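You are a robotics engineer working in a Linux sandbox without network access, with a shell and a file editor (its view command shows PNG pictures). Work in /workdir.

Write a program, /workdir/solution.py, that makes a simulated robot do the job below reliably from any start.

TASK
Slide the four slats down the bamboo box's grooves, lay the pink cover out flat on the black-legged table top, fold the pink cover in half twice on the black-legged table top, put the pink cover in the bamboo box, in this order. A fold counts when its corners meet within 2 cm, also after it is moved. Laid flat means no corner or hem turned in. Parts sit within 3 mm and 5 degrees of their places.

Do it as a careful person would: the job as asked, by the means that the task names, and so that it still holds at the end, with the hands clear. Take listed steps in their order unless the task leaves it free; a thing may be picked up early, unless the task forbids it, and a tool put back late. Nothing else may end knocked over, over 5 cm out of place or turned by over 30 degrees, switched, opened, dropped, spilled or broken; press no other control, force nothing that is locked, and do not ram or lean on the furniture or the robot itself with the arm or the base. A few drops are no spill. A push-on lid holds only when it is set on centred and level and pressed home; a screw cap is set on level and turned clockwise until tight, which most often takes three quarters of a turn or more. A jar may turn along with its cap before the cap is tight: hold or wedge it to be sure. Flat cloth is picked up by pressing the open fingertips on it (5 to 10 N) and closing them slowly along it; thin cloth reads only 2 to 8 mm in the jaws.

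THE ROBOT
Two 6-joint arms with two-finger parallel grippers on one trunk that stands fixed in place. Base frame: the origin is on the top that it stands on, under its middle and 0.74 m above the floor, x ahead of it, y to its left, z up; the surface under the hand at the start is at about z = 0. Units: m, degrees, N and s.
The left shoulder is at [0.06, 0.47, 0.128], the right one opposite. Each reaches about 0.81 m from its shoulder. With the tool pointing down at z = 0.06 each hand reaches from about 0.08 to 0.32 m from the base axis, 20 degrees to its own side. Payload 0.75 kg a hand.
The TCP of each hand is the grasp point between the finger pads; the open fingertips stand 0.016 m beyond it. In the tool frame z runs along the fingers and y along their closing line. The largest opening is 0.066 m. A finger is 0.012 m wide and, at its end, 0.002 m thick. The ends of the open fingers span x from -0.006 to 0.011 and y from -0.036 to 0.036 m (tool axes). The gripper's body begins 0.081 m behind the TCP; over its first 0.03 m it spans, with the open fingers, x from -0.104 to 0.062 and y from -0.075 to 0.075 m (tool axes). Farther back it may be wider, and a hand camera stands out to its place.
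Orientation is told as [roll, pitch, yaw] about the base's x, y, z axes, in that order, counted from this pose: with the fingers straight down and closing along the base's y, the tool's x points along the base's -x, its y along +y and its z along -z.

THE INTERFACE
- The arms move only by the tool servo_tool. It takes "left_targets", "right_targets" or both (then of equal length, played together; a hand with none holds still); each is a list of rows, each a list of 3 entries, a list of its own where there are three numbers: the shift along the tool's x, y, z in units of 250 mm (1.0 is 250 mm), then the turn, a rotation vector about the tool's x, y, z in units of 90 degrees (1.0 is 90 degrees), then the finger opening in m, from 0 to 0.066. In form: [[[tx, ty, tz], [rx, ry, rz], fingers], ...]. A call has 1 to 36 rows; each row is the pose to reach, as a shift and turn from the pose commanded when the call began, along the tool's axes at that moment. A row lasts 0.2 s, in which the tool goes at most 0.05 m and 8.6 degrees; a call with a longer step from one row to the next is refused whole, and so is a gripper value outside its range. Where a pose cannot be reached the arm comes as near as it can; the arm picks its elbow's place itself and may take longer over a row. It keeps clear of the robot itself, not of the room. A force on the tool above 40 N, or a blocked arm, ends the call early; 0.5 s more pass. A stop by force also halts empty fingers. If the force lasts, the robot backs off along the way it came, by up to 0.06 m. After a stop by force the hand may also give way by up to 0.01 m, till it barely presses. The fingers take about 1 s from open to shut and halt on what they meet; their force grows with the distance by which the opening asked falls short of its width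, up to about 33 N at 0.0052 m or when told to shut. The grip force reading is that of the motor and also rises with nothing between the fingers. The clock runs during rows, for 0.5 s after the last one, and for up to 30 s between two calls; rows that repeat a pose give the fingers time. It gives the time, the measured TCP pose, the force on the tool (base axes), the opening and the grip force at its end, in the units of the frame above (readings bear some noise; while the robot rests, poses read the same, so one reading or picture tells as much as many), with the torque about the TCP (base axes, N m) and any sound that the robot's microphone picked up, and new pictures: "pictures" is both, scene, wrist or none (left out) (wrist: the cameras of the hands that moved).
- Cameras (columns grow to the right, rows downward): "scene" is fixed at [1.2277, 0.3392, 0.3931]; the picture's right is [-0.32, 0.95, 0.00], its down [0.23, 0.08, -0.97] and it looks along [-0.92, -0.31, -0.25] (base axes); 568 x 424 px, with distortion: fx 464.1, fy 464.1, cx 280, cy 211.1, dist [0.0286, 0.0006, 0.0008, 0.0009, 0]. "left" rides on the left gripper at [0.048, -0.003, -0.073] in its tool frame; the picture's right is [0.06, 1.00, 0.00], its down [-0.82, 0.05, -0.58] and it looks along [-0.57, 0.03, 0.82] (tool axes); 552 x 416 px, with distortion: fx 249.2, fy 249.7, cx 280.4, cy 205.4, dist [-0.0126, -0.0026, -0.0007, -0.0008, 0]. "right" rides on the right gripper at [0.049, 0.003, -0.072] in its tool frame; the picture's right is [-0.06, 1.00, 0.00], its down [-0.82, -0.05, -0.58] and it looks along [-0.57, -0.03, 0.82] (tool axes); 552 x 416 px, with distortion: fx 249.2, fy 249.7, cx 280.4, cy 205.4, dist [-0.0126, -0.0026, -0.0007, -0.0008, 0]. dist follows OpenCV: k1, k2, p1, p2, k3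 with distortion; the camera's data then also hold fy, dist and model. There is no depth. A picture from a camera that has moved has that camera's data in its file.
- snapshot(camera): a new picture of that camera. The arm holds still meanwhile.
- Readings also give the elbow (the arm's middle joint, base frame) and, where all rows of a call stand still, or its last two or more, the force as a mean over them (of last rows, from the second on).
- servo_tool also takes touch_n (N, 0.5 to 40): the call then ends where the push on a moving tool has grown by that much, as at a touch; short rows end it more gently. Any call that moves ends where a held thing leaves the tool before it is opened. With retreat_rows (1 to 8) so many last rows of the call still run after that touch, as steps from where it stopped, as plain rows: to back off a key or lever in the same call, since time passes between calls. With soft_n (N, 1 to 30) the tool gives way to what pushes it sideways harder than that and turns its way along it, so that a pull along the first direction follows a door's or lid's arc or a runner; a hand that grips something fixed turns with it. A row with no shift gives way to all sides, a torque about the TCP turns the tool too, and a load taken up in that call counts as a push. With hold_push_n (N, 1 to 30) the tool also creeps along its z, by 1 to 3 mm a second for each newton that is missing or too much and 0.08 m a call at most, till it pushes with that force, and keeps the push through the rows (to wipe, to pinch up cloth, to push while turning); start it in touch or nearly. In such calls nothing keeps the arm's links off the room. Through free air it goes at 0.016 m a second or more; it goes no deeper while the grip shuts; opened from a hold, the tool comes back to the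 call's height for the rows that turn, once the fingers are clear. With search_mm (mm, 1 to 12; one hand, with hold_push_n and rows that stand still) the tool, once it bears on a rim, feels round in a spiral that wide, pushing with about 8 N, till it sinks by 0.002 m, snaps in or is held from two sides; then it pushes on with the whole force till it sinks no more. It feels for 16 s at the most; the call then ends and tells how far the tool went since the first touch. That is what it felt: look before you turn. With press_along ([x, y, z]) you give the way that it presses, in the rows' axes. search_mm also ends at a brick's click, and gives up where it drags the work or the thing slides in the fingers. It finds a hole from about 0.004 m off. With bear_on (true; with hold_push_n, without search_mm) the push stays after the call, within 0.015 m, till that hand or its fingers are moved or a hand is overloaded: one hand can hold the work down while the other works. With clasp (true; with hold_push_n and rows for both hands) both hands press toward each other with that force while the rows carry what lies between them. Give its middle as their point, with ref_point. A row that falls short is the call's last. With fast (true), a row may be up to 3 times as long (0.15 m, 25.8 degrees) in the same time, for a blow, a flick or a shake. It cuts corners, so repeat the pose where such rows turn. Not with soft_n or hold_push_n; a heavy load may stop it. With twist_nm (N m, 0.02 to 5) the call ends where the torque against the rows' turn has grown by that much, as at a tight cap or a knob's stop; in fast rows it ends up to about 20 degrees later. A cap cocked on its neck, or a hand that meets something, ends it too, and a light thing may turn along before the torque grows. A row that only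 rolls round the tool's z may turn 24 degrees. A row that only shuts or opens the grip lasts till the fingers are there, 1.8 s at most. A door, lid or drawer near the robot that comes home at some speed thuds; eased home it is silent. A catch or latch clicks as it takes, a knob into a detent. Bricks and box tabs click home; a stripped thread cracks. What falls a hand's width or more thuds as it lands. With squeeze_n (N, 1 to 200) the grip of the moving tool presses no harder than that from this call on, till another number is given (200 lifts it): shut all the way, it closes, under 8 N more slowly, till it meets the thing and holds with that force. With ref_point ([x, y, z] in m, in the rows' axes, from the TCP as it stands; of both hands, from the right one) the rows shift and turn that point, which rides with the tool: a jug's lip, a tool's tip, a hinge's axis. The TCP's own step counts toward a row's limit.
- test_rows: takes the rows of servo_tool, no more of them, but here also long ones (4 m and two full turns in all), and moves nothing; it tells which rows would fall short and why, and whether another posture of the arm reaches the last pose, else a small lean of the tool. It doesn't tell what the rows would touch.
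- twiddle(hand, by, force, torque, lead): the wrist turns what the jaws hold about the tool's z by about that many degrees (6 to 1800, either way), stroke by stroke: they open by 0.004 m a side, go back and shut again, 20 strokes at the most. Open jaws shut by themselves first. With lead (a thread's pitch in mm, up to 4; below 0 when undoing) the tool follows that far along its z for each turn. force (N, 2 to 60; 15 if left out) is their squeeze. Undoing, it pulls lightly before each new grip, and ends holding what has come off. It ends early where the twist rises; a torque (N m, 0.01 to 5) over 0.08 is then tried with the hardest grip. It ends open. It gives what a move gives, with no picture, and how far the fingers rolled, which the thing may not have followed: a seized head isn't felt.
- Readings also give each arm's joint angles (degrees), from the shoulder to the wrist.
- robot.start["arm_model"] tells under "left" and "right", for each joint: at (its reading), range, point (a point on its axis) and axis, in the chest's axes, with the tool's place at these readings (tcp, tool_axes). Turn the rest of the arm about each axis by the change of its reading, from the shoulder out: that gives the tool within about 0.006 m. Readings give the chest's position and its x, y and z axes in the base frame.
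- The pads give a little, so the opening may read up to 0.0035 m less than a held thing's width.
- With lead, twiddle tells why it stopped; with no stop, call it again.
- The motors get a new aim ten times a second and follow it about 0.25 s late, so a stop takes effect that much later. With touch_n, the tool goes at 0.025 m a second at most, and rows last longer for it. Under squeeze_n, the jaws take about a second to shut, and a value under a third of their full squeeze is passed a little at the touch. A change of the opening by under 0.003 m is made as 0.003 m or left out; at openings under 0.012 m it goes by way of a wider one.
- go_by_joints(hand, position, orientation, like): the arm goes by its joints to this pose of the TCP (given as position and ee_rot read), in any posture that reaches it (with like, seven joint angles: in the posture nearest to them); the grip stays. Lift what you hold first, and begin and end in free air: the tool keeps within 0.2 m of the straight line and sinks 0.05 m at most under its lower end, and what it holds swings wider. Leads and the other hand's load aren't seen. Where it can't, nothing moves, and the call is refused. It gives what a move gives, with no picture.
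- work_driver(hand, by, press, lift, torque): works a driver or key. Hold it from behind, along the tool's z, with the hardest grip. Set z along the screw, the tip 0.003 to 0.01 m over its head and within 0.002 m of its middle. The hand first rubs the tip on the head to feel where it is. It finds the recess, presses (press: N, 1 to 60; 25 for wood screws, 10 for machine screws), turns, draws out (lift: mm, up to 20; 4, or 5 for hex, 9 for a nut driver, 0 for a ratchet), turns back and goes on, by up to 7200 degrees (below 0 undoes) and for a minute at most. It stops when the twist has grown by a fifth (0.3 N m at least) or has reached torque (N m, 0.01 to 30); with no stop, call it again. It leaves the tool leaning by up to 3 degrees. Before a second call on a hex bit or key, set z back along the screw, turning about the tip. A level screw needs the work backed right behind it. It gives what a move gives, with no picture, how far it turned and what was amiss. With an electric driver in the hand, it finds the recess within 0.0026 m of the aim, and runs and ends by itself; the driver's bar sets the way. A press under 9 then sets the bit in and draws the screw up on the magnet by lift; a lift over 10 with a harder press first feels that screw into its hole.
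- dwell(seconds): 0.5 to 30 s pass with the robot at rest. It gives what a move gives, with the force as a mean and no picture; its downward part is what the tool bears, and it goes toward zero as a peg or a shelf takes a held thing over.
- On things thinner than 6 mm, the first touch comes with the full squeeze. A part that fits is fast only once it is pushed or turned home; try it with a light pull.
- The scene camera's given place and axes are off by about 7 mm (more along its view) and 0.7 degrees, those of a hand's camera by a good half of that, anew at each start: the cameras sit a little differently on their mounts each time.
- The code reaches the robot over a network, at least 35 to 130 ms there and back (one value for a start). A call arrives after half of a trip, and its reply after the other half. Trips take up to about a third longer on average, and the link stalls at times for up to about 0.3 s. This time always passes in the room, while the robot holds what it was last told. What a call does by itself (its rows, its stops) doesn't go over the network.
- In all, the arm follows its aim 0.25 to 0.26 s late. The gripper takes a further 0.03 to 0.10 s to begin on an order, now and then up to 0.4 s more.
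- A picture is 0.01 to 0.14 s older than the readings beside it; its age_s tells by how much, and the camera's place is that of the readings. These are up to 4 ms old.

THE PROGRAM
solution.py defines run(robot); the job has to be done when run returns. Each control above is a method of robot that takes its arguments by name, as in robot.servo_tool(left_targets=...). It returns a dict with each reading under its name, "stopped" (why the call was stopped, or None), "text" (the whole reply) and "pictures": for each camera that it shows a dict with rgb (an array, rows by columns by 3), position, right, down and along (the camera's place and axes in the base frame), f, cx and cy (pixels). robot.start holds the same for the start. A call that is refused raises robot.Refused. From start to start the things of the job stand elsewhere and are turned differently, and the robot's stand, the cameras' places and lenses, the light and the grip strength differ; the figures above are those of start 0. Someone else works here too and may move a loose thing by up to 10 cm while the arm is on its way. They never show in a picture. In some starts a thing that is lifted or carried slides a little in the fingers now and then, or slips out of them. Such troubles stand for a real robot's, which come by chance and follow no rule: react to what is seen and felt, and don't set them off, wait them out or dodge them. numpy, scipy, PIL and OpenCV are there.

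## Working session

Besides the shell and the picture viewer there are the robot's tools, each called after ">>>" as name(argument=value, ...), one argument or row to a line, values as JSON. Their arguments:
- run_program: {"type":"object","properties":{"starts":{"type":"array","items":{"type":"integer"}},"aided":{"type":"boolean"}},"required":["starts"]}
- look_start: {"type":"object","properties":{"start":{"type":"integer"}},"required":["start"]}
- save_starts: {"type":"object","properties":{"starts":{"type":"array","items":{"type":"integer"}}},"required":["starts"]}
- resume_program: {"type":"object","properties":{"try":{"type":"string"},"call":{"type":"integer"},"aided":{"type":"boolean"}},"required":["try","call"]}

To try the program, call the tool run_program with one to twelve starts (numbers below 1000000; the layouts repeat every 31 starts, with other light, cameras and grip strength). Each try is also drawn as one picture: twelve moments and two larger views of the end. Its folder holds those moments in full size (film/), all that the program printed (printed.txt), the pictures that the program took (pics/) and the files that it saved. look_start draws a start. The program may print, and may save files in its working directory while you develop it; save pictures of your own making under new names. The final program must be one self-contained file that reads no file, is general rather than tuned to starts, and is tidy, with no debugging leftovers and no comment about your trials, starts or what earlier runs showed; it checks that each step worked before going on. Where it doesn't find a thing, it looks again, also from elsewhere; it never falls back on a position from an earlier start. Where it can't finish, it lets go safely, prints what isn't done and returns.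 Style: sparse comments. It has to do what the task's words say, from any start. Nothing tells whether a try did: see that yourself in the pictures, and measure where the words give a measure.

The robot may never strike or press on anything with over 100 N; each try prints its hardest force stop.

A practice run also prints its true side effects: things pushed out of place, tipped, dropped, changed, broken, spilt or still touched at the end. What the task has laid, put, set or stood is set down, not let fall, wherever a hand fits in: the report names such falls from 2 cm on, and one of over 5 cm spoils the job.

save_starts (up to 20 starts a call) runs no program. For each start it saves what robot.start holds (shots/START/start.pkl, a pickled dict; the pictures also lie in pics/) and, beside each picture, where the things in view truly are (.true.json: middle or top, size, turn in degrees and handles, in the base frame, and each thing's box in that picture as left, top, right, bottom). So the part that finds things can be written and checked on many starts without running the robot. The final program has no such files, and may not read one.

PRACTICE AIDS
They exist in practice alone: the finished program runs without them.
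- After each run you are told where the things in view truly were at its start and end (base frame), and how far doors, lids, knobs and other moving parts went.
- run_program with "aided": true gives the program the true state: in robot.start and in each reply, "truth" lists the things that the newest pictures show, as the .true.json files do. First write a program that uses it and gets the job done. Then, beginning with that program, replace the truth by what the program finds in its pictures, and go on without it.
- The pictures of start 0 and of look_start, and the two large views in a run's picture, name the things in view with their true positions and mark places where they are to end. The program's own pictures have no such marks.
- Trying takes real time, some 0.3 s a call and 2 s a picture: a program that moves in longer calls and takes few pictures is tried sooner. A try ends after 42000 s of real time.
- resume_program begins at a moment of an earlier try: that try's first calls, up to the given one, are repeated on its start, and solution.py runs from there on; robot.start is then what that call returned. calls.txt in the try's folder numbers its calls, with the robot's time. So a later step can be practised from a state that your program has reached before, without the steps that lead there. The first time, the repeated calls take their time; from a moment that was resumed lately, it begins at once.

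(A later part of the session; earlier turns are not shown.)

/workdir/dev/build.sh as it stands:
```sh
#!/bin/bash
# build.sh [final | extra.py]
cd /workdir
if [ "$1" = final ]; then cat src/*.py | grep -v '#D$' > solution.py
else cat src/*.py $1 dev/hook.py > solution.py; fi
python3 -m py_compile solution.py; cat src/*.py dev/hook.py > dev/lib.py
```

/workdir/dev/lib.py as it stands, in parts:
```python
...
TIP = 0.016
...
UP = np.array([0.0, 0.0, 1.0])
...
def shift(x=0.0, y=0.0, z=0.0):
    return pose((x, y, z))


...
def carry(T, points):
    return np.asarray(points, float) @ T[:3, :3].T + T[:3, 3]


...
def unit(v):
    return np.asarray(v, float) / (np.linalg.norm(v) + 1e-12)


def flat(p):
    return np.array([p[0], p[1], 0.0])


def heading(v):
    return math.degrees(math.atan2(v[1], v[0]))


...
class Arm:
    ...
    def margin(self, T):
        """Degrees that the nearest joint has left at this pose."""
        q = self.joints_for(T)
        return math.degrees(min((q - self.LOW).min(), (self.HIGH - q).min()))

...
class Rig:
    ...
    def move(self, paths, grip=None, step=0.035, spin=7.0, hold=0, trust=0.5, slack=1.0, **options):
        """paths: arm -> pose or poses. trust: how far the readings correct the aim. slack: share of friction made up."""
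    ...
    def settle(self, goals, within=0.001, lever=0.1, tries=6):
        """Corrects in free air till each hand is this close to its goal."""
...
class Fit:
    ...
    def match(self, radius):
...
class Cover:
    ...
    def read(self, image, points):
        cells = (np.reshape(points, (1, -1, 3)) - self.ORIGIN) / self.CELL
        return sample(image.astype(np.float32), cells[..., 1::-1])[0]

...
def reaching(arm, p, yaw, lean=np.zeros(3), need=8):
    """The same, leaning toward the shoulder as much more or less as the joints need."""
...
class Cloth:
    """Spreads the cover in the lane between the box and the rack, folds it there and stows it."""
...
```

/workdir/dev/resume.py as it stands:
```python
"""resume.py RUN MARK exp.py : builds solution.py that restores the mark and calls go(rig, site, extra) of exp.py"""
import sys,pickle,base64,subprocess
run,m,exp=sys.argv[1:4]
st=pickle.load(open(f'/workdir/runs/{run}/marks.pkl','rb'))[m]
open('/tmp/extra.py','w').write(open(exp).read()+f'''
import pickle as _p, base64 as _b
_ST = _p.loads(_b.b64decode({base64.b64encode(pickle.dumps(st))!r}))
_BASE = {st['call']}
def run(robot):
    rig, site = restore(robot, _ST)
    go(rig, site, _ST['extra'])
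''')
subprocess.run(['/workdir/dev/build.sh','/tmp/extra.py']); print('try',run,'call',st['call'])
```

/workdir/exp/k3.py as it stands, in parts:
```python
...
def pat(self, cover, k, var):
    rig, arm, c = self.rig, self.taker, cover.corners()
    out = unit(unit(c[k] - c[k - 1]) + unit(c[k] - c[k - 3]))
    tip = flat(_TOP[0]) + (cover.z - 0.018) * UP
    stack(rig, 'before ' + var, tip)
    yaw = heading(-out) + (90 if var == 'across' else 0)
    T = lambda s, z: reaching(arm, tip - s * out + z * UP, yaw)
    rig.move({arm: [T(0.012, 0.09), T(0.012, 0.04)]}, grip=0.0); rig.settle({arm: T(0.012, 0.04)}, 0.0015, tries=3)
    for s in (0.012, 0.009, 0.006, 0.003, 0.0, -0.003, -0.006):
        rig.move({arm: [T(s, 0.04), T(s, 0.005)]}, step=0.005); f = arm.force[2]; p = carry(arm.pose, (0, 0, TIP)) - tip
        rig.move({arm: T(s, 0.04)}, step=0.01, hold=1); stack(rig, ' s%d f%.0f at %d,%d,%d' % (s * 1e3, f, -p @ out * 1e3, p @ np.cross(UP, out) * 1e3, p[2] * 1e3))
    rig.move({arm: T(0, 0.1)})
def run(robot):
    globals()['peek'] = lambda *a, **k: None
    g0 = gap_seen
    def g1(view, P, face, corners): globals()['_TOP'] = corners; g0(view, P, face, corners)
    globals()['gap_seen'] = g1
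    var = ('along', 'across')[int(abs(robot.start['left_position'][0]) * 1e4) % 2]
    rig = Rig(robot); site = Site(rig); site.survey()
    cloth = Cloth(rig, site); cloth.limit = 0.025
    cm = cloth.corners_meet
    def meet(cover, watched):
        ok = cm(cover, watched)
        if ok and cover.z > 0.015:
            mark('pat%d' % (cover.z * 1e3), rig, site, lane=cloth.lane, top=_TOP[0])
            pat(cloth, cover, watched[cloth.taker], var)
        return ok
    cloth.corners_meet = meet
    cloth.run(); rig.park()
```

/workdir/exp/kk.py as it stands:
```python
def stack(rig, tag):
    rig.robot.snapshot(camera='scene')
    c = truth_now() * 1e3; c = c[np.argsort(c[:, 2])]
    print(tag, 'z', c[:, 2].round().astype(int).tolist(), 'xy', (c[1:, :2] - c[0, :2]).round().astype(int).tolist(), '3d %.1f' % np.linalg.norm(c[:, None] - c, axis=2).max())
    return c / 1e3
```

>>> run_program(
  starts=[1,2,3,4,5,6],
  aided=true,
)

```text
start 1: the program ran to its end; ended at 327 s after 180 calls; force stops 0; side effects: none; picture: runs/078_start1/film.png
truly, at the start (base frame, m): side slat middle [0.386, 0.354, 0.034], turned -4.0 degrees; side slat middle [0.383, 0.304, 0.034], turned -4.0 degrees; side slat middle [0.379, 0.254, 0.034], turned -4.0 degrees; side slat middle [0.376, 0.204, 0.034], turned -4.0 degrees; pink cover middle [0.355, -0.059, 0.021], its own corners [[0.281, 0.054, 0.04], [0.318, -0.106, 0.003], [0.369, -0.193, 0.003], [0.449, 0.079, 0.01]], 32% lying open; black-legged table top top [0.29, -0.05, 0.0], turned -90.0 degrees; bamboo box top [0.305, -0.4, 0.009], turned 0.0 degrees; bamboo box middle [0.305, -0.4, 0.031], turned -90.0 degrees; yellow t-shirt middle [0.594, -0.5, 0.035], its own corners (two of the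 hem, then the upper outer ends) [[0.513, -0.495, 0.002], [0.589, -0.477, 0.001], [0.61, -0.598, 0.001], [0.533, -0.427, 0.003]], the middle of its top edge [0.686, -0.552, 0.002], 17% lying open; slat insert middle [0.381, 0.279, 0.012], turned -94.0 degrees
truly, at the end (base frame, m): side slat middle [0.386, 0.354, 0.034], turned -4.0 degrees; side slat middle [0.383, 0.304, 0.034], turned -4.0 degrees; side slat middle [0.379, 0.254, 0.034], turned -4.0 degrees; side slat middle [0.376, 0.204, 0.034], turned -4.0 degrees; pink cover middle [0.305, -0.401, 0.022], its own corners [[0.221, -0.485, 0.012], [0.223, -0.496, 0.028], [0.208, -0.487, 0.021], [0.215, -0.487, 0.017]], 25% lying open; black-legged table top top [0.29, -0.05, 0.0], turned -90.0 degrees; bamboo box top [0.305, -0.4, 0.009], turned 0.0 degrees; bamboo box middle [0.305, -0.4, 0.031], turned -90.0 degrees; slat insert middle [0.381, 0.279, 0.012], turned -94.0 degrees; yellow t-shirt middle [0.594, -0.5, 0.035], its own corners (two of the hem, then the upper outer ends) [[0.513, -0.495, 0.002], [0.589, -0.477, 0.001], [0.61, -0.598, 0.001], [0.533, -0.427, 0.003]], the middle of its top edge [0.686, -0.552, 0.002], 17% lying open

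start 2: the program ran to its end; ended at 333 s after 180 calls; force stops 0; side effects: none; picture: runs/078_start2/film.png
truly, at the start (base frame, m): side slat middle [0.296, 0.347, 0.034], turned 19.0 degrees; side slat middle [0.313, 0.3, 0.034], turned 19.0 degrees; side slat middle [0.329, 0.252, 0.034], turned 19.0 degrees; side slat middle [0.345, 0.205, 0.034], turned 19.0 degrees; pink cover middle [0.355, -0.059, 0.021], its own corners [[0.281, 0.054, 0.04], [0.318, -0.106, 0.003], [0.369, -0.193, 0.003], [0.449, 0.079, 0.01]], 32% lying open; black-legged table top top [0.29, -0.05, 0.0], turned -90.0 degrees; bamboo box top [0.305, -0.4, 0.009], turned 0.0 degrees; slat insert middle [0.321, 0.276, 0.012], turned -71.0 degrees; bamboo box middle [0.305, -0.4, 0.031], turned -90.0 degrees; yellow t-shirt middle [0.594, -0.5, 0.035], its own corners (two of the hem, then the upper outer ends) [[0.513, -0.495, 0.002], [0.589, -0.477, 0.001], [0.61, -0.598, 0.001], [0.533, -0.427, 0.003]], the middle of its top edge [0.686, -0.552, 0.002], 17% lying open
truly, at the end (base frame, m): side slat middle [0.304, 0.384, 0.034], turned 16.0 degrees; side slat middle [0.318, 0.336, 0.034], turned 16.0 degrees; side slat middle [0.331, 0.288, 0.034], turned 16.0 degrees; side slat middle [0.345, 0.24, 0.034], turned 16.0 degrees; pink cover middle [0.298, -0.399, 0.021], its own corners [[0.215, -0.491, 0.013], [0.216, -0.497, 0.029], [0.21, -0.489, 0.023], [0.203, -0.485, 0.017]], 26% lying open; black-legged table top top [0.29, -0.05, 0.0], turned -90.0 degrees; bamboo box top [0.305, -0.4, 0.009], turned 0.0 degrees; bamboo box middle [0.305, -0.4, 0.031], turned -90.0 degrees; slat insert middle [0.325, 0.312, 0.012], turned -74.0 degrees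; yellow t-shirt middle [0.594, -0.5, 0.035], its own corners (two of the hem, then the upper outer ends) [[0.513, -0.495, 0.002], [0.589, -0.477, 0.001], [0.61, -0.598, 0.001], [0.533, -0.427, 0.003]], the middle of its top edge [0.686, -0.552, 0.002], 17% lying open

start 3: the program ran to its end; ended at 621 s after 296 calls; force stops 0; side effects: none; picture: runs/078_start3/film.png
truly, at the start (base frame, m): side slat middle [0.319, 0.346, 0.034], turned -3.0 degrees; side slat middle [0.317, 0.296, 0.034], turned -3.0 degrees; side slat middle [0.314, 0.246, 0.034], turned -3.0 degrees; side slat middle [0.312, 0.196, 0.034], turned -3.0 degrees; pink cover middle [0.355, -0.059, 0.021], its own corners [[0.281, 0.054, 0.04], [0.318, -0.106, 0.003], [0.369, -0.193, 0.003], [0.449, 0.079, 0.01]], 32% lying open; black-legged table top top [0.29, -0.05, 0.0], turned -90.0 degrees; bamboo box top [0.305, -0.4, 0.009], turned 0.0 degrees; slat insert middle [0.316, 0.271, 0.012], turned -93.0 degrees; bamboo box middle [0.305, -0.4, 0.031], turned -90.0 degrees; yellow t-shirt middle [0.594, -0.5, 0.035], its own corners (two of the hem, then the upper outer ends) [[0.513, -0.495, 0.002], [0.589, -0.477, 0.001], [0.61, -0.598, 0.001], [0.533, -0.427, 0.003]], the middle of its top edge [0.686, -0.552, 0.002], 17% lying open
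truly, at the end (base frame, m): side slat middle [0.319, 0.346, 0.034], turned -3.0 degrees; side slat middle [0.317, 0.296, 0.034], turned -3.0 degrees; side slat middle [0.314, 0.246, 0.034], turned -3.0 degrees; side slat middle [0.312, 0.196, 0.034], turned -3.0 degrees; pink cover middle [0.307, -0.402, 0.021], its own corners [[0.209, -0.482, 0.017], [0.212, -0.491, 0.023], [0.22, -0.498, 0.027], [0.22, -0.485, 0.012]], 26% lying open; black-legged table top top [0.29, -0.05, 0.0], turned -90.0 degrees; bamboo box top [0.305, -0.4, 0.009], turned 0.0 degrees; bamboo box middle [0.305, -0.4, 0.031], turned -90.0 degrees; slat insert middle [0.316, 0.271, 0.012], turned -93.0 degrees; yellow t-shirt middle [0.594, -0.5, 0.035], its own corners (two of the hem, then the upper outer ends) [[0.513, -0.495, 0.002], [0.589, -0.477, 0.001], [0.61, -0.598, 0.001], [0.533, -0.427, 0.003]], the middle of its top edge [0.686, -0.552, 0.002], 17% lying open

start 4: the program ran to its end; ended at 317 s after 179 calls; force stops 0; side effects: none; picture: runs/078_start4/film.png
truly, at the start (base frame, m): side slat middle [0.367, 0.349, 0.034], turned -6.0 degrees; side slat middle [0.361, 0.299, 0.034], turned -6.0 degrees; side slat middle [0.356, 0.249, 0.034], turned -6.0 degrees; side slat middle [0.351, 0.2, 0.034], turned -6.0 degrees; pink cover middle [0.355, -0.059, 0.021], its own corners [[0.281, 0.054, 0.04], [0.318, -0.106, 0.003], [0.369, -0.193, 0.003], [0.449, 0.079, 0.01]], 32% lying open; black-legged table top top [0.29, -0.05, 0.0], turned -90.0 degrees; bamboo box top [0.305, -0.4, 0.009], turned 0.0 degrees; slat insert middle [0.359, 0.274, 0.012], turned -96.0 degrees; bamboo box middle [0.305, -0.4, 0.031], turned -90.0 degrees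; yellow t-shirt middle [0.594, -0.5, 0.035], its own corners (two of the hem, then the upper outer ends) [[0.513, -0.495, 0.002], [0.589, -0.477, 0.001], [0.61, -0.598, 0.001], [0.533, -0.427, 0.003]], the middle of its top edge [0.686, -0.552, 0.002], 17% lying open
truly, at the end (base frame, m): side slat middle [0.367, 0.361, 0.034], turned -6.0 degrees; side slat middle [0.361, 0.311, 0.034], turned -6.0 degrees; side slat middle [0.356, 0.262, 0.034], turned -6.0 degrees; side slat middle [0.351, 0.212, 0.034], turned -6.0 degrees; pink cover middle [0.302, -0.404, 0.022], its own corners [[0.213, -0.488, 0.013], [0.216, -0.498, 0.028], [0.212, -0.492, 0.023], [0.202, -0.484, 0.018]], 26% lying open; black-legged table top top [0.29, -0.05, 0.0], turned -90.0 degrees; bamboo box top [0.305, -0.4, 0.009], turned 0.0 degrees; bamboo box middle [0.305, -0.4, 0.031], turned -90.0 degrees; slat insert middle [0.359, 0.286, 0.012], turned -96.0 degrees; yellow t-shirt middle [0.594, -0.5, 0.035], its own corners (two of the hem, then the upper outer ends) [[0.513, -0.495, 0.002], [0.589, -0.477, 0.001], [0.61, -0.598, 0.001], [0.533, -0.427, 0.003]], the middle of its top edge [0.686, -0.552, 0.002], 17% lying open

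start 5: the program ran to its end; ended at 366 s after 193 calls; force stops 1, the hardest at 40 N; side effects: none; picture: runs/078_start5/film.png
truly, at the start (base frame, m): side slat middle [0.361, 0.353, 0.034], turned -9.0 degrees; side slat middle [0.353, 0.304, 0.034], turned -9.0 degrees; side slat middle [0.344, 0.254, 0.034], turned -9.0 degrees; side slat middle [0.336, 0.205, 0.034], turned -9.0 degrees; pink cover middle [0.355, -0.059, 0.021], its own corners [[0.281, 0.054, 0.04], [0.318, -0.106, 0.003], [0.369, -0.193, 0.003], [0.449, 0.079, 0.01]], 32% lying open; bamboo box top [0.305, -0.4, 0.009], turned 0.0 degrees; slat insert middle [0.348, 0.279, 0.012], turned -99.0 degrees; bamboo box middle [0.305, -0.4, 0.031], turned -90.0 degrees; yellow t-shirt middle [0.594, -0.5, 0.035], its own corners (two of the hem, then the upper outer ends) [[0.513, -0.495, 0.002], [0.589, -0.477, 0.001], [0.61, -0.598, 0.001], [0.533, -0.427, 0.003]], the middle of its top edge [0.686, -0.552, 0.002], 17% lying open
truly, at the end (base frame, m): side slat middle [0.36, 0.369, 0.034], turned -9.0 degrees; side slat middle [0.352, 0.319, 0.034], turned -9.0 degrees; side slat middle [0.344, 0.27, 0.034], turned -9.0 degrees; side slat middle [0.336, 0.22, 0.034], turned -9.0 degrees; pink cover middle [0.302, -0.4, 0.021], its own corners [[0.218, -0.497, 0.018], [0.21, -0.492, 0.024], [0.224, -0.502, 0.03], [0.23, -0.493, 0.012]], 26% lying open; black-legged table top top [0.29, -0.05, 0.0], turned -90.0 degrees; bamboo box top [0.305, -0.4, 0.009], turned 0.0 degrees; bamboo box middle [0.305, -0.4, 0.031], turned -90.0 degrees; slat insert middle [0.348, 0.295, 0.012], turned -99.0 degrees; yellow t-shirt middle [0.594, -0.5, 0.035], its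 own corners (two of the hem, then the upper outer ends) [[0.513, -0.495, 0.002], [0.589, -0.477, 0.001], [0.61, -0.598, 0.001], [0.533, -0.427, 0.003]], the middle of its top edge [0.686, -0.552, 0.002], 17% lying open

start 6: the program ran to its end; ended at 354 s after 192 calls; force stops 0; side effects: none; picture: runs/078_start6/film.png
truly, at the start (base frame, m): side slat middle [0.316, 0.343, 0.034], turned 3.0 degrees; side slat middle [0.319, 0.293, 0.034], turned 3.0 degrees; side slat middle [0.322, 0.243, 0.034], turned 3.0 degrees; side slat middle [0.324, 0.193, 0.034], turned 3.0 degrees; pink cover middle [0.355, -0.059, 0.021], its own corners [[0.281, 0.054, 0.04], [0.318, -0.106, 0.003], [0.369, -0.193, 0.003], [0.449, 0.079, 0.01]], 32% lying open; black-legged table top top [0.29, -0.05, 0.0], turned -90.0 degrees; bamboo box top [0.305, -0.4, 0.009], turned 0.0 degrees; bamboo box middle [0.305, -0.4, 0.031], turned -90.0 degrees; yellow t-shirt middle [0.594, -0.5, 0.035], its own corners (two of the hem, then the upper outer ends) [[0.513, -0.495, 0.002], [0.589, -0.477, 0.001], [0.61, -0.598, 0.001], [0.533, -0.427, 0.003]], the middle of its top edge [0.686, -0.552, 0.002], 17% lying open; slat insert middle [0.32, 0.268, 0.012], turned -87.0 degrees
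truly, at the end (base frame, m): side slat middle [0.316, 0.357, 0.034], turned 3.0 degrees; side slat middle [0.319, 0.307, 0.034], turned 3.0 degrees; side slat middle [0.322, 0.257, 0.034], turned 3.0 degrees; side slat middle [0.324, 0.207, 0.034], turned 3.0 degrees; pink cover middle [0.301, -0.406, 0.022], its own corners [[0.218, -0.488, 0.012], [0.22, -0.505, 0.028], [0.21, -0.498, 0.02], [0.209, -0.493, 0.016]], 26% lying open; black-legged table top top [0.29, -0.05, 0.0], turned -90.0 degrees; bamboo box top [0.305, -0.4, 0.009], turned 0.0 degrees; bamboo box middle [0.305, -0.4, 0.031], turned -90.0 degrees; slat insert middle [0.32, 0.282, 0.012], turned -87.0 degrees; yellow t-shirt middle [0.594, -0.5, 0.035], its own corners (two of the hem, then the upper outer ends) [[0.513, -0.495, 0.002], [0.589, -0.477, 0.001], [0.61, -0.598, 0.001], [0.533, -0.427, 0.003]], the middle of its top edge [0.686, -0.552, 0.002], 17% lying open
```

```bash
cd /workdir; for d in runs/078_*; do echo $d; grep STACK $d/dbg.txt | cut -c7-; done
```

```text
runs/078_start1
before across z [5, 11, 16, 26] xy [[-5, -1], [-12, 3], [3, -2]] 3d 21.3 tb 21.3 [0.7, -3.5]
 s12 f14 at 12,-1,9 z [4, 11, 15, 24] xy [[-6, -1], [-13, 3], [1, -3]] 3d 20.2 tb 20.2 
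 s9 f15 at 9,0,9 z [4, 10, 15, 24] xy [[-6, -1], [-13, 3], [1, -4]] 3d 20.4 tb 20.4 
 s6 f14 at 5,-1,8 z [4, 10, 14, 23] xy [[-5, -2], [-13, 3], [1, -5]] 3d 19.7 tb 19.7 
 s3 f12 at 3,0,8 z [4, 10, 14, 23] xy [[-5, -1], [-13, 3], [0, -5]] 3d 19.6 tb 19.6 
 s0 f6 at -1,0,4 z [4, 10, 15, 38] xy [[-4, -1], [-12, 2], [6, -1]] 3d 34.5 tb 34.5 
 s-3 f4 at -3,-1,4 z [3, 9, 13, 19] xy [[-5, -1], [-13, 2], [0, -6]] 3d 17.1 tb 17.1 
 s-6 f2 at -7,0,4 z [4, 10, 15, 20] xy [[-5, -1], [-13, 2], [0, -6]] 3d 17.1 tb 17.1 
before across z [12, 18, 22, 30] xy [[-7, -1], [-13, 0], [4, -7]] 3d 20.0 tb 19.7 [-2.1, -6.1]
 s12 f25 at 13,1,7 z [12, 18, 22, 30] xy [[-7, -1], [-13, -1], [4, -8]] 3d 20.1 tb 20.1 
 s9 f22 at 8,0,7 z [12, 17, 22, 30] xy [[-7, -1], [-13, -1], [2, -10]] 3d 20.7 tb 20.7 
 s6 f21 at 6,0,6 z [12, 17, 22, 30] xy [[-7, -1], [-14, -1], [1, -11]] 3d 21.1 tb 21.1 
 s3 f21 at 4,0,6 z [12, 17, 22, 29] xy [[-7, 0], [-13, -1], [1, -11]] 3d 20.3 tb 20.3 
 s0 f3 at -1,-1,2 z [12, 18, 22, 50] xy [[-7, -1], [-14, -1], [7, -7]] 3d 39.3 tb 39.3 
 s-3 f2 at -3,-1,4 z [12, 17, 22, 28] xy [[-6, -1], [-14, -3], [2, -12]] 3d 20.1 tb 20.1 
 s-6 f2 at -6,0,4 z [12, 17, 21, 28] xy [[-6, -2], [-13, -2], [2, -11]] 3d 19.5 tb 19.5 
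runs/078_start2
before across z [5, 13, 18, 28] xy [[-9, 4], [-3, 4], [4, 5]] 3d 23.9 tb 23.9 [7.3, -0.6]
 s12 f15 at 14,-2,11 z [5, 12, 17, 28] xy [[-10, 3], [-4, 4], [3, 4]] 3d 23.5 tb 23.5 
 s9 f18 at 9,-2,10 z [5, 11, 16, 27] xy [[-9, 3], [-3, 4], [3, 3]] 3d 22.4 tb 22.4 
 s6 f17 at 6,0,10 z [5, 10, 16, 26] xy [[-10, 3], [-3, 4], [1, 1]] 3d 21.0 tb 21.0 
 s3 f15 at 2,0,9 z [4, 10, 16, 25] xy [[-10, 3], [-4, 4], [1, 0]] 3d 21.0 tb 21.0 
 s0 f16 at 0,0,8 z [4, 10, 15, 24] xy [[-10, 3], [-4, 3], [0, -2]] 3d 20.1 tb 20.1 
 s-3 f14 at -2,0,8 z [5, 9, 15, 23] xy [[-10, 4], [-4, 4], [-1, -2]] 3d 18.1 tb 18.1 
 s-6 f2 at -6,0,4 z [5, 10, 16, 39] xy [[-9, 3], [-4, 3], [5, 2]] 3d 34.4 tb 34.4 
before across z [14, 19, 24, 32] xy [[-12, 10], [-5, 6], [4, 3]] 3d 21.8 tb 18.7 [7.0, 1.3]
 s12 f22 at 14,1,9 z [14, 19, 24, 34] xy [[-12, 9], [-5, 4], [3, 1]] 3d 22.7 tb 20.2 
 s9 f29 at 9,0,8 z [14, 19, 24, 34] xy [[-13, 8], [-6, 4], [2, 0]] 3d 22.7 tb 20.1 
 s6 f31 at 6,0,7 z [14, 19, 24, 33] xy [[-13, 8], [-6, 3], [1, -2]] 3d 22.2 tb 19.1 
 s3 f27 at 2,0,6 z [14, 18, 24, 33] xy [[-13, 8], [-7, 3], [0, -3]] 3d 22.7 tb 19.2 
 s0 f15 at -1,0,4 z [14, 17, 24, 27] xy [[-13, 7], [-7, 2], [0, -4]] 3d 19.7 tb 13.6 
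 s-3 f9 at -3,0,3 z [13, 17, 24, 27] xy [[-13, 7], [-7, 1], [0, -5]] 3d 20.3 tb 14.9 
 s-6 f3 at -7,-1,5 z [13, 17, 23, 29] xy [[-12, 6], [-5, 2], [1, -6]] 3d 21.4 tb 17.1 
runs/078_start3
before along z [3, 9, 15, 29] xy [[0, 1], [-4, -3], [9, -2]] 3d 27.6 tb 27.6 [-2.5, 1.0]
 s12 f17 at 14,-1,10 z [3, 9, 15, 27] xy [[-1, 2], [-5, -2], [7, -2]] 3d 25.1 tb 25.1 
 s9 f17 at 9,-2,9 z [3, 9, 15, 26] xy [[-1, 1], [-5, -2], [7, -3]] 3d 24.2 tb 24.2 
 s6 f15 at 7,-2,9 z [3, 9, 15, 25] xy [[-1, 1], [-4, -2], [7, -3]] 3d 23.3 tb 23.3 
 s3 f14 at 3,-1,9 z [3, 9, 15, 24] xy [[-1, 1], [-5, -2], [6, -4]] 3d 22.2 tb 22.2 
 s0 f15 at 0,-1,8 z [3, 9, 15, 22] xy [[-1, 1], [-5, -3], [5, -4]] 3d 20.0 tb 20.0 
 s-3 f13 at -2,-1,7 z [3, 9, 15, 22] xy [[-1, 1], [-5, -3], [5, -5]] 3d 20.3 tb 20.3 
 s-6 f2 at -6,0,3 z [3, 9, 15, 22] xy [[-2, 1], [-5, -3], [4, -5]] 3d 20.0 tb 20.0 
before along z [12, 17, 25, 29] xy [[-10, 3], [-9, -4], [-1, -7]] 3d 18.4 tb 18.4 [-0.7, 1.5]
 s12 f21 at 13,0,8 z [12, 17, 23, 28] xy [[-10, 3], [-9, -4], [-1, -8]] 3d 18.0 tb 17.9 
 s9 f28 at 10,2,7 z [12, 17, 23, 27] xy [[-10, 3], [-8, -5], [-1, -10]] 3d 18.7 tb 18.1 
 s6 f24 at 6,1,7 z [12, 17, 23, 27] xy [[-10, 3], [-8, -5], [-1, -11]] 3d 19.4 tb 18.6 
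 s3 f20 at 3,1,6 z [12, 17, 23, 27] xy [[-10, 3], [-8, -5], [-1, -12]] 3d 20.1 tb 19.2 
 s0 f16 at 0,1,5 z [12, 17, 22, 27] xy [[-10, 4], [-8, -5], [-1, -12]] 3d 20.9 tb 19.2 
 s-3 f3 at -3,0,4 z [12, 17, 23, 27] xy [[-11, 3], [-8, -6], [0, -13]] 3d 21.8 tb 19.8 
 s-6 f1 at -6,0,4 z [12, 17, 23, 27] xy [[-11, 3], [-8, -6], [0, -13]] 3d 21.8 tb 19.8 
runs/078_start4
before across z [4, 10, 16, 28] xy [[-7, 4], [0, 2], [7, 5]] 3d 25.5 tb 25.5 [-1.9, -3.7]
 s12 f13 at 15,-1,11 z [4, 10, 16, 27] xy [[-7, 4], [0, 1], [6, 3]] 3d 24.0 tb 24.0 
 s9 f18 at 10,-2,10 z [4, 10, 16, 27] xy [[-7, 3], [-1, 0], [5, 1]] 3d 23.6 tb 23.6 
 s6 f14 at 7,0,10 z [4, 10, 16, 26] xy [[-7, 3], [-1, 0], [4, 0]] 3d 22.4 tb 22.4 
 s3 f14 at 4,-1,9 z [4, 10, 15, 25] xy [[-7, 3], [-1, -1], [4, -2]] 3d 21.5 tb 21.5 
 s0 f17 at 0,0,8 z [4, 10, 15, 24] xy [[-7, 3], [-1, -1], [3, -3]] 3d 20.4 tb 20.4 
 s-3 f11 at -1,0,7 z [4, 10, 15, 23] xy [[-8, 2], [-2, -2], [2, -5]] 3d 19.7 tb 19.7 
 s-6 f8 at -5,0,5 z [4, 9, 15, 20] xy [[-7, 3], [-1, -3], [2, -8]] 3d 18.0 tb 18.0 
before across z [13, 19, 23, 31] xy [[-12, 5], [-2, -3], [3, -6]] 3d 22.1 tb 19.2 [0.7, 0.8]
 s12 f25 at 13,2,8 z [12, 19, 23, 33] xy [[-11, 6], [-2, -3], [3, -6]] 3d 23.2 tb 22.0 
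 s9 f22 at 9,1,7 z [12, 19, 23, 32] xy [[-11, 6], [-2, -3], [3, -6]] 3d 22.6 tb 21.1 
 s6 f22 at 6,0,7 z [12, 19, 23, 32] xy [[-11, 6], [-2, -3], [2, -7]] 3d 22.5 tb 21.3 
 s3 f16 at 4,0,6 z [12, 18, 23, 32] xy [[-11, 6], [-2, -3], [2, -8]] 3d 23.7 tb 21.6 
 s0 f13 at 0,0,5 z [12, 18, 23, 30] xy [[-11, 5], [-2, -4], [2, -11]] 3d 23.9 tb 21.2 
 s-3 f2 at -3,0,4 z [13, 19, 24, 50] xy [[-11, 5], [-1, -4], [6, -3]] 3d 37.6 tb 37.6 
 s-6 f2 at -6,0,5 z [13, 18, 23, 28] xy [[-11, 4], [-1, -4], [3, -10]] 3d 22.2 tb 18.3 
runs/078_start5
before along z [3, 10, 14, 25] xy [[-3, -1], [-16, 3], [-4, -1]] 3d 22.4 tb 22.4 [-6.8, 0.3]
 s12 f15 at 12,0,9 z [3, 9, 13, 24] xy [[-3, -1], [-16, 4], [-4, -2]] 3d 21.5 tb 21.5 
 s9 f15 at 9,0,9 z [3, 9, 13, 24] xy [[-3, -2], [-16, 3], [-5, -3]] 3d 21.8 tb 21.8 
 s6 f14 at 6,-1,9 z [3, 9, 13, 23] xy [[-4, -2], [-17, 3], [-6, -4]] 3d 21.3 tb 21.3 
 s3 f13 at 3,-1,8 z [3, 9, 13, 23] xy [[-4, -2], [-17, 3], [-6, -4]] 3d 21.3 tb 21.3 
 s0 f10 at 0,-1,8 z [3, 9, 13, 23] xy [[-3, -2], [-17, 3], [-7, -5]] 3d 21.8 tb 21.8 
 s-3 f8 at -2,0,7 z [3, 9, 13, 22] xy [[-3, -1], [-17, 3], [-7, -7]] 3d 21.4 tb 21.4 
 s-6 f2 at -6,0,4 z [3, 9, 13, 20] xy [[-3, -1], [-16, 3], [-6, -6]] 3d 19.1 tb 19.0 
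before along z [12, 19, 26, 32] xy [[-13, -3], [-20, 4], [-6, -4]] 3d 24.7 tb 21.3 [-5.3, 2.3]
 s12 f20 at 13,1,8 z [12, 18, 25, 32] xy [[-12, -3], [-19, 3], [-5, -4]] 3d 23.2 tb 21.0 
 s9 f20 at 9,1,8 z [12, 18, 24, 31] xy [[-11, -3], [-19, 3], [-5, -5]] 3d 22.7 tb 20.3 
 s6 f19 at 6,0,7 z [12, 18, 24, 31] xy [[-11, -3], [-19, 2], [-5, -6]] 3d 22.6 tb 20.5 
 s3 f18 at 3,0,7 z [12, 18, 24, 30] xy [[-11, -3], [-20, 2], [-6, -7]] 3d 23.4 tb 20.2 
 s0 f16 at 0,0,6 z [12, 18, 24, 30] xy [[-12, -3], [-20, 2], [-7, -8]] 3d 23.4 tb 20.9 
 s-3 f11 at -2,0,5 z [12, 18, 24, 30] xy [[-12, -4], [-20, 1], [-6, -8]] 3d 23.3 tb 20.6 
 s-6 f3 at -6,0,5 z [12, 18, 24, 30] xy [[-12, -4], [-20, 1], [-6, -9]] 3d 23.3 tb 21.0 
runs/078_start6
before along z [3, 10, 16, 26] xy [[-4, -1], [-6, -2], [3, -4]] 3d 23.5 tb 23.5 [-0.5, 1.5]
 s12 f18 at 12,0,9 z [3, 10, 16, 25] xy [[-5, -1], [-7, -1], [3, -4]] 3d 22.6 tb 22.6 
 s9 f17 at 10,-1,9 z [3, 10, 16, 24] xy [[-5, -2], [-7, -2], [2, -6]] 3d 21.9 tb 21.9 
 s6 f16 at 6,0,9 z [3, 10, 16, 24] xy [[-5, -2], [-7, -1], [2, -7]] 3d 22.2 tb 22.2 
 s3 f17 at 3,0,8 z [3, 10, 15, 24] xy [[-4, -1], [-6, -1], [3, -7]] 3d 22.3 tb 22.3 
 s0 f12 at 0,0,8 z [3, 9, 15, 23] xy [[-5, -2], [-7, -2], [2, -7]] 3d 21.3 tb 21.3 
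 s-3 f10 at -2,0,7 z [3, 9, 14, 22] xy [[-5, -2], [-7, -2], [1, -9]] 3d 21.0 tb 21.0 
 s-6 f2 at -6,0,4 z [3, 9, 15, 40] xy [[-5, -2], [-7, -2], [5, -5]] 3d 37.7 tb 37.7 
before along z [12, 15, 21, 29] xy [[-11, -5], [-8, -8], [3, -11]] 3d 20.7 tb 20.5 [-0.1, -0.2]
 s12 f23 at 12,1,8 z [12, 16, 20, 30] xy [[-10, -4], [-8, -9], [2, -13]] 3d 22.3 tb 22.3 
 s9 f22 at 10,0,8 z [12, 16, 19, 30] xy [[-11, -4], [-8, -9], [1, -15]] 3d 23.5 tb 23.5 
 s6 f25 at 6,0,6 z [12, 16, 19, 30] xy [[-10, -4], [-7, -10], [1, -16]] 3d 24.1 tb 24.1 
 s3 f20 at 4,0,6 z [12, 16, 19, 30] xy [[-10, -5], [-7, -10], [1, -17]] 3d 24.8 tb 24.8 
 s0 f14 at 0,0,5 z [12, 16, 20, 27] xy [[-10, -5], [-7, -10], [2, -17]] 3d 22.8 tb 22.8 
 s-3 f2 at -3,0,4 z [12, 16, 20, 28] xy [[-9, -5], [-7, -10], [2, -17]] 3d 23.4 tb 23.4 
 s-6 f2 at -6,0,4 z [12, 16, 20, 28] xy [[-9, -5], [-8, -10], [2, -17]] 3d 23.4 tb 23.4 
```

```bash
cd /workdir && cat exp/kk.py > exp/k4.py; cat >> exp/k4.py <<'E'
def go(rig, site, extra):
    cloth = Cloth(rig, site); cloth.lane = extra['lane']; arm = cloth.taker
    rig.move({cloth.giver: cloth.giver.rest})
    c = stack(rig, 'start'); out = -unit((1, 1, 0)); tip = flat(c[3])
    T = lambda s, z: reaching(arm, tip - s * out + z * UP, 135, -22 * out)
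    print(arm.margin(T(0, 0.005)), T(0, 0)[:3, 2])
    rig.move({arm: [T(-0.015, 0.09), T(-0.015, 0.04)]}, grip=0.0); rig.settle({arm: T(-0.015, 0.04)}, 0.0015, tries=3)
    for s in (-0.015, -0.012, -0.009, -0.006, -0.003, 0.0, 0.003, 0.006):
        rig.move({arm: [T(s, 0.04), T(s, 0.002)]}, step=0.005); f = arm.force[2]; p = carry(arm.pose, (0, 0, TIP)) - tip
        stack(rig, '      under')
        rig.move({arm: T(s, 0.04)}, step=0.01, hold=1); c = stack(rig, ' s%d f%.0f at %d,%d,%d' % (s * 1e3, f, -p @ out * 1e3, p @ np.cross(UP, out) * 1e3, p[2] * 1e3))
    print(c[3] - tip)
    rig.move({arm: T(0, 0.1)})
E
python3 dev/resume.py 075_start0 ready exp/k4.py
```

```text
try 075_start0 call 110
```

>>> resume_program(
  try="075_start0",
  call=110,
  aided=true,
)

```text
start 0: the program ran to its end; ended at 235 s after 37 calls; force stops 0; side effects: none; picture: runs/079_start0/film.png
truly, at the start (base frame, m): side slat middle [0.304, 0.346, 0.034], turned -12.0 degrees; side slat middle [0.293, 0.298, 0.034], turned -12.0 degrees; side slat middle [0.282, 0.249, 0.034], turned -12.0 degrees; side slat middle [0.271, 0.2, 0.034], turned -12.0 degrees; pink cover middle [0.355, -0.059, 0.021], its own corners [[0.281, 0.054, 0.04], [0.318, -0.106, 0.003], [0.369, -0.193, 0.003], [0.449, 0.079, 0.01]], 32% lying open; bamboo box top [0.305, -0.4, 0.009], turned 0.0 degrees; bamboo box middle [0.305, -0.4, 0.031], turned -90.0 degrees; slat insert middle [0.288, 0.273, 0.012], turned -102.0 degrees; yellow t-shirt middle [0.594, -0.5, 0.035], its own corners (two of the hem, then the upper outer ends) [[0.513, -0.495, 0.002], [0.589, -0.477, 0.001], [0.61, -0.598, 0.001], [0.533, -0.427, 0.003]], the middle of its top edge [0.686, -0.552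, 0.002], 17% lying open
truly, at the end (base frame, m): side slat middle [0.299, 0.373, 0.034], turned -11.0 degrees; side slat middle [0.289, 0.324, 0.034], turned -11.0 degrees; side slat middle [0.28, 0.275, 0.034], turned -11.0 degrees; side slat middle [0.271, 0.226, 0.034], turned -11.0 degrees; pink cover middle [0.21, -0.041, 0.012], its own corners [[0.124, -0.131, 0.005], [0.12, -0.133, 0.021], [0.117, -0.129, 0.013], [0.117, -0.125, 0.008]], 26% lying open; black-legged table top top [0.29, -0.05, 0.0], turned -90.0 degrees; bamboo box top [0.305, -0.4, 0.009], turned 0.0 degrees; slat insert middle [0.285, 0.3, 0.012], turned -101.0 degrees; bamboo box middle [0.305, -0.4, 0.031], turned -90.0 degrees
start z [7, 10, 16, 28] xy [[-9, 6], [-9, 1], [-2, 2]] 3d 21.2
44.230190388134204 [-0.26488686 -0.26488686 -0.92718385]
      under z [3, 4, 7, 15] xy [[-7, 5], [-8, 0], [-2, 1]] 3d 12.7
 s-15 f7 at -15,1,2 z [6, 9, 14, 25] xy [[-8, 6], [-9, 1], [-2, 2]] 3d 19.2
      under z [3, 3, 6, 12] xy [[-8, 6], [-8, 1], [-2, 2]] 3d 11.5
 s-12 f2 at -11,0,2 z [6, 9, 14, 24] xy [[-8, 5], [-9, 1], [-2, 2]] 3d 18.2
      under z [2, 3, 4, 11] xy [[-7, 5], [-8, 1], [-1, 2]] 3d 10.4
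 s-9 f2 at -8,0,2 z [6, 9, 14, 24] xy [[-8, 6], [-9, 1], [-2, 2]] 3d 18.2
      under z [2, 2, 3, 9] xy [[-8, 6], [-8, 1], [-2, 2]] 3d 10.0
 s-6 f2 at -6,0,3 z [6, 9, 14, 23] xy [[-8, 6], [-9, 1], [-2, 2]] 3d 17.2
      under z [1, 1, 2, 7] xy [[-7, 6], [-7, 1], [-1, 2]] 3d 9.4
 s-3 f4 at -2,0,4 z [6, 8, 13, 22] xy [[-8, 6], [-8, 1], [-3, 1]] 3d 16.3
      under z [1, 1, 1, 5] xy [[-8, 1], [-7, 6], [-1, 2]] 3d 9.2
 s0 f8 at 0,0,5 z [6, 8, 13, 22] xy [[-7, 6], [-8, 0], [-3, 0]] 3d 16.3
      under z [1, 1, 1, 4] xy [[-8, 1], [-6, 6], [-2, 1]] 3d 8.5
 s3 f14 at 3,0,7 z [5, 8, 13, 21] xy [[-7, 6], [-8, 0], [-3, -1]] 3d 16.3
      under z [1, 1, 1, 3] xy [[-7, 3], [-6, 8], [-2, 0]] 3d 10.0
 s6 f20 at 6,0,7 z [5, 8, 13, 21] xy [[-7, 6], [-7, 2], [-4, -2]] 3d 16.6
[-0.002 -0.004  0.021]
```

```bash
cd /workdir && cat exp/kk.py > exp/k4.py; cat >> exp/k4.py <<'E'
LEAN = 8
def go(rig, site, extra):
    cloth = Cloth(rig, site); cloth.lane = extra['lane']; arm = cloth.taker
    rig.move({cloth.giver: cloth.giver.rest})
    c = stack(rig, 'start'); out = -unit((1, 1, 0)); tip = flat(c[3])
    def T(s, z):
        A = reaching(arm, tip - s * out + z * UP, 135, -LEAN * out)
        return A @ shift(y=0.007 * np.sign(A[:3, 1] @ out))
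    rig.move({arm: [T(-0.012, 0.09), T(-0.012, 0.04)]}, grip=0.014); rig.settle({arm: T(-0.012, 0.04)}, 0.0015, tries=3)
    for s in (-0.012, -0.009, -0.006, -0.003, 0.0, 0.003, 0.006):
        rig.move({arm: [T(s, 0.04), T(s, 0.001)]}, step=0.005); f = arm.force[2]; p = carry(arm.pose, (0, 0, TIP)) - tip
        stack(rig, '      under')
        rig.move({arm: T(s, 0.04)}, step=0.01, hold=1); c = stack(rig, ' s%d f%.0f at %d,%d,%d' % (s * 1e3, f, -p @ out * 1e3, p @ np.cross(UP, out) * 1e3, p[2] * 1e3))
    print(c[3] - tip)
    rig.move({arm: T(0, 0.1)})
E
python3 dev/resume.py 075_start0 ready exp/k4.py
```

```text
try 075_start0 call 110
```

>>> resume_program(
  try="075_start0",
  call=110,
  aided=true,
)

```text
start 0: the program ran to its end; ended at 231 s after 34 calls; force stops 0; side effects: none; picture: runs/080_start0/film.png
truly, at the start (base frame, m): side slat middle [0.304, 0.346, 0.034], turned -12.0 degrees; side slat middle [0.293, 0.298, 0.034], turned -12.0 degrees; side slat middle [0.282, 0.249, 0.034], turned -12.0 degrees; side slat middle [0.271, 0.2, 0.034], turned -12.0 degrees; pink cover middle [0.355, -0.059, 0.021], its own corners [[0.281, 0.054, 0.04], [0.318, -0.106, 0.003], [0.369, -0.193, 0.003], [0.449, 0.079, 0.01]], 32% lying open; bamboo box top [0.305, -0.4, 0.009], turned 0.0 degrees; bamboo box middle [0.305, -0.4, 0.031], turned -90.0 degrees; slat insert middle [0.288, 0.273, 0.012], turned -102.0 degrees; yellow t-shirt middle [0.594, -0.5, 0.035], its own corners (two of the hem, then the upper outer ends) [[0.513, -0.495, 0.002], [0.589, -0.477, 0.001], [0.61, -0.598, 0.001], [0.533, -0.427, 0.003]], the middle of its top edge [0.686, -0.552, 0.002], 17% lying open
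truly, at the end (base frame, m): side slat middle [0.299, 0.373, 0.034], turned -11.0 degrees; side slat middle [0.289, 0.324, 0.034], turned -11.0 degrees; side slat middle [0.28, 0.275, 0.034], turned -11.0 degrees; side slat middle [0.271, 0.226, 0.034], turned -11.0 degrees; pink cover middle [0.21, -0.04, 0.012], its own corners [[0.124, -0.13, 0.005], [0.124, -0.129, 0.021], [0.116, -0.131, 0.012], [0.116, -0.125, 0.008]], 26% lying open; black-legged table top top [0.29, -0.05, 0.0], turned -90.0 degrees; bamboo box top [0.305, -0.4, 0.009], turned 0.0 degrees; slat insert middle [0.285, 0.3, 0.012], turned -101.0 degrees; bamboo box middle [0.305, -0.4, 0.031], turned -90.0 degrees
start z [7, 10, 16, 28] xy [[-9, 6], [-9, 1], [-2, 2]] 3d 21.2
      under z [5, 7, 12, 21] xy [[-8, 6], [-9, 0], [-2, 1]] 3d 16.2
 s-12 f19 at -21,0,2 z [7, 10, 16, 28] xy [[-9, 6], [-9, 1], [-1, 2]] 3d 21.1
      under z [3, 3, 6, 14] xy [[-8, 6], [-8, 1], [-2, 1]] 3d 13.5
 s-9 f14 at -16,0,2 z [6, 9, 14, 25] xy [[-9, 6], [-8, 1], [-2, 3]] 3d 19.3
      under z [2, 2, 3, 11] xy [[-7, 6], [-7, 2], [0, 2]] 3d 12.1
 s-6 f11 at -12,0,2 z [6, 9, 14, 23] xy [[-8, 6], [-8, 1], [-2, 2]] 3d 17.2
      under z [1, 1, 1, 8] xy [[-7, 1], [-7, 5], [-1, 2]] 3d 9.7
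 s-3 f13 at -9,0,4 z [6, 8, 13, 23] xy [[-8, 5], [-8, 0], [-3, 0]] 3d 17.3
      under z [1, 1, 1, 6] xy [[-7, 1], [-7, 6], [-1, 1]] 3d 9.3
 s0 f12 at -7,0,4 z [6, 9, 14, 39] xy [[-7, 5], [-7, 0], [2, 4]] 3d 33.3
      under z [1, 1, 1, 9] xy [[-6, 1], [-6, 6], [3, 6]] 3d 13.0
 s3 f14 at -3,0,6 z [6, 8, 14, 38] xy [[-7, 6], [-8, 0], [4, 7]] 3d 33.0
      under z [1, 1, 1, 9] xy [[-7, 0], [-7, 6], [6, 6]] 3d 16.4
 s6 f21 at 0,0,7 z [6, 8, 13, 37] xy [[-8, 5], [-8, -1], [5, 6]] 3d 32.0
[0.007 0.005 0.037]
```

```bash
cd /workdir && python3 - <<'E'
s=open('exp/k3.py').read()
a=s.index("    yaw = heading(-out)"); b=s.index("def run(robot)")
s=s[:a]+'''    T = lambda s, z: reaching(arm, tip - s * out + z * UP, heading(-out) + 90, -int(var) * out)
    rig.move({arm: [T(-0.01, 0.09), T(-0.01, 0.035)]}, grip=0.0); rig.settle({arm: T(-0.01, 0.035)}, 0.0015, tries=3)
    for s in (-0.01, -0.006, -0.003, 0.0) + (0.003, 0.006) * (cover.z > 0.02):
        rig.move({arm: [T(s, 0.03), T(s, 0.002)]}, step=0.005); f = arm.force[2]; p = carry(arm.pose, (0, 0, TIP)) - tip
        rig.move({arm: T(s, 0.03)}, step=0.01, hold=1); stack(rig, ' s%d f%.0f at %d,%d,%d' % (s * 1e3, f, -p @ out * 1e3, p @ np.cross(UP, out) * 1e3, p[2] * 1e3))
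    rig.move({arm: T(0, 0.1)})
'''+s[b:]
s=s.replace("('along', 'across')","('22', '14')")
open('exp/k5.py','w').write(s)
E
dev/build.sh exp/k5.py
cat > dev/ps.py <<'E'
import sys,glob,re
for d in sorted([x for p in sys.argv[1].split(',') for x in glob.glob(f'/workdir/runs/{p}*')],key=lambda d:int(d.split('start')[1])):
    out=[]
    for l in open(d+'/dbg.txt'):
        m=re.match(r'STACK +(.*?) z (\[.*?\]) xy (\[\[.*\]\]) 3d (\S+) tb (\S+) ?(.*)',l)
        if not m: continue
        z=eval(m[2]); xy=eval(m[3])
        if m[1].startswith('before'): out.append('\n %s %s e%s b%d [%d,%d %d,%d]'%(d.split('start')[1],m[1][7:],m[6].replace(' ',''),z[0],*xy[0],*xy[1]))
        out.append('| %d,%d,%d=%.0f'%(*xy[2],z[3]-z[0],float(m[5]))+(' '+m[1].split()[1] if m[1].startswith('s') and len(m[1].split())>1 else ''))
    print(*out,end='')
E
```

```text
(no output)
```

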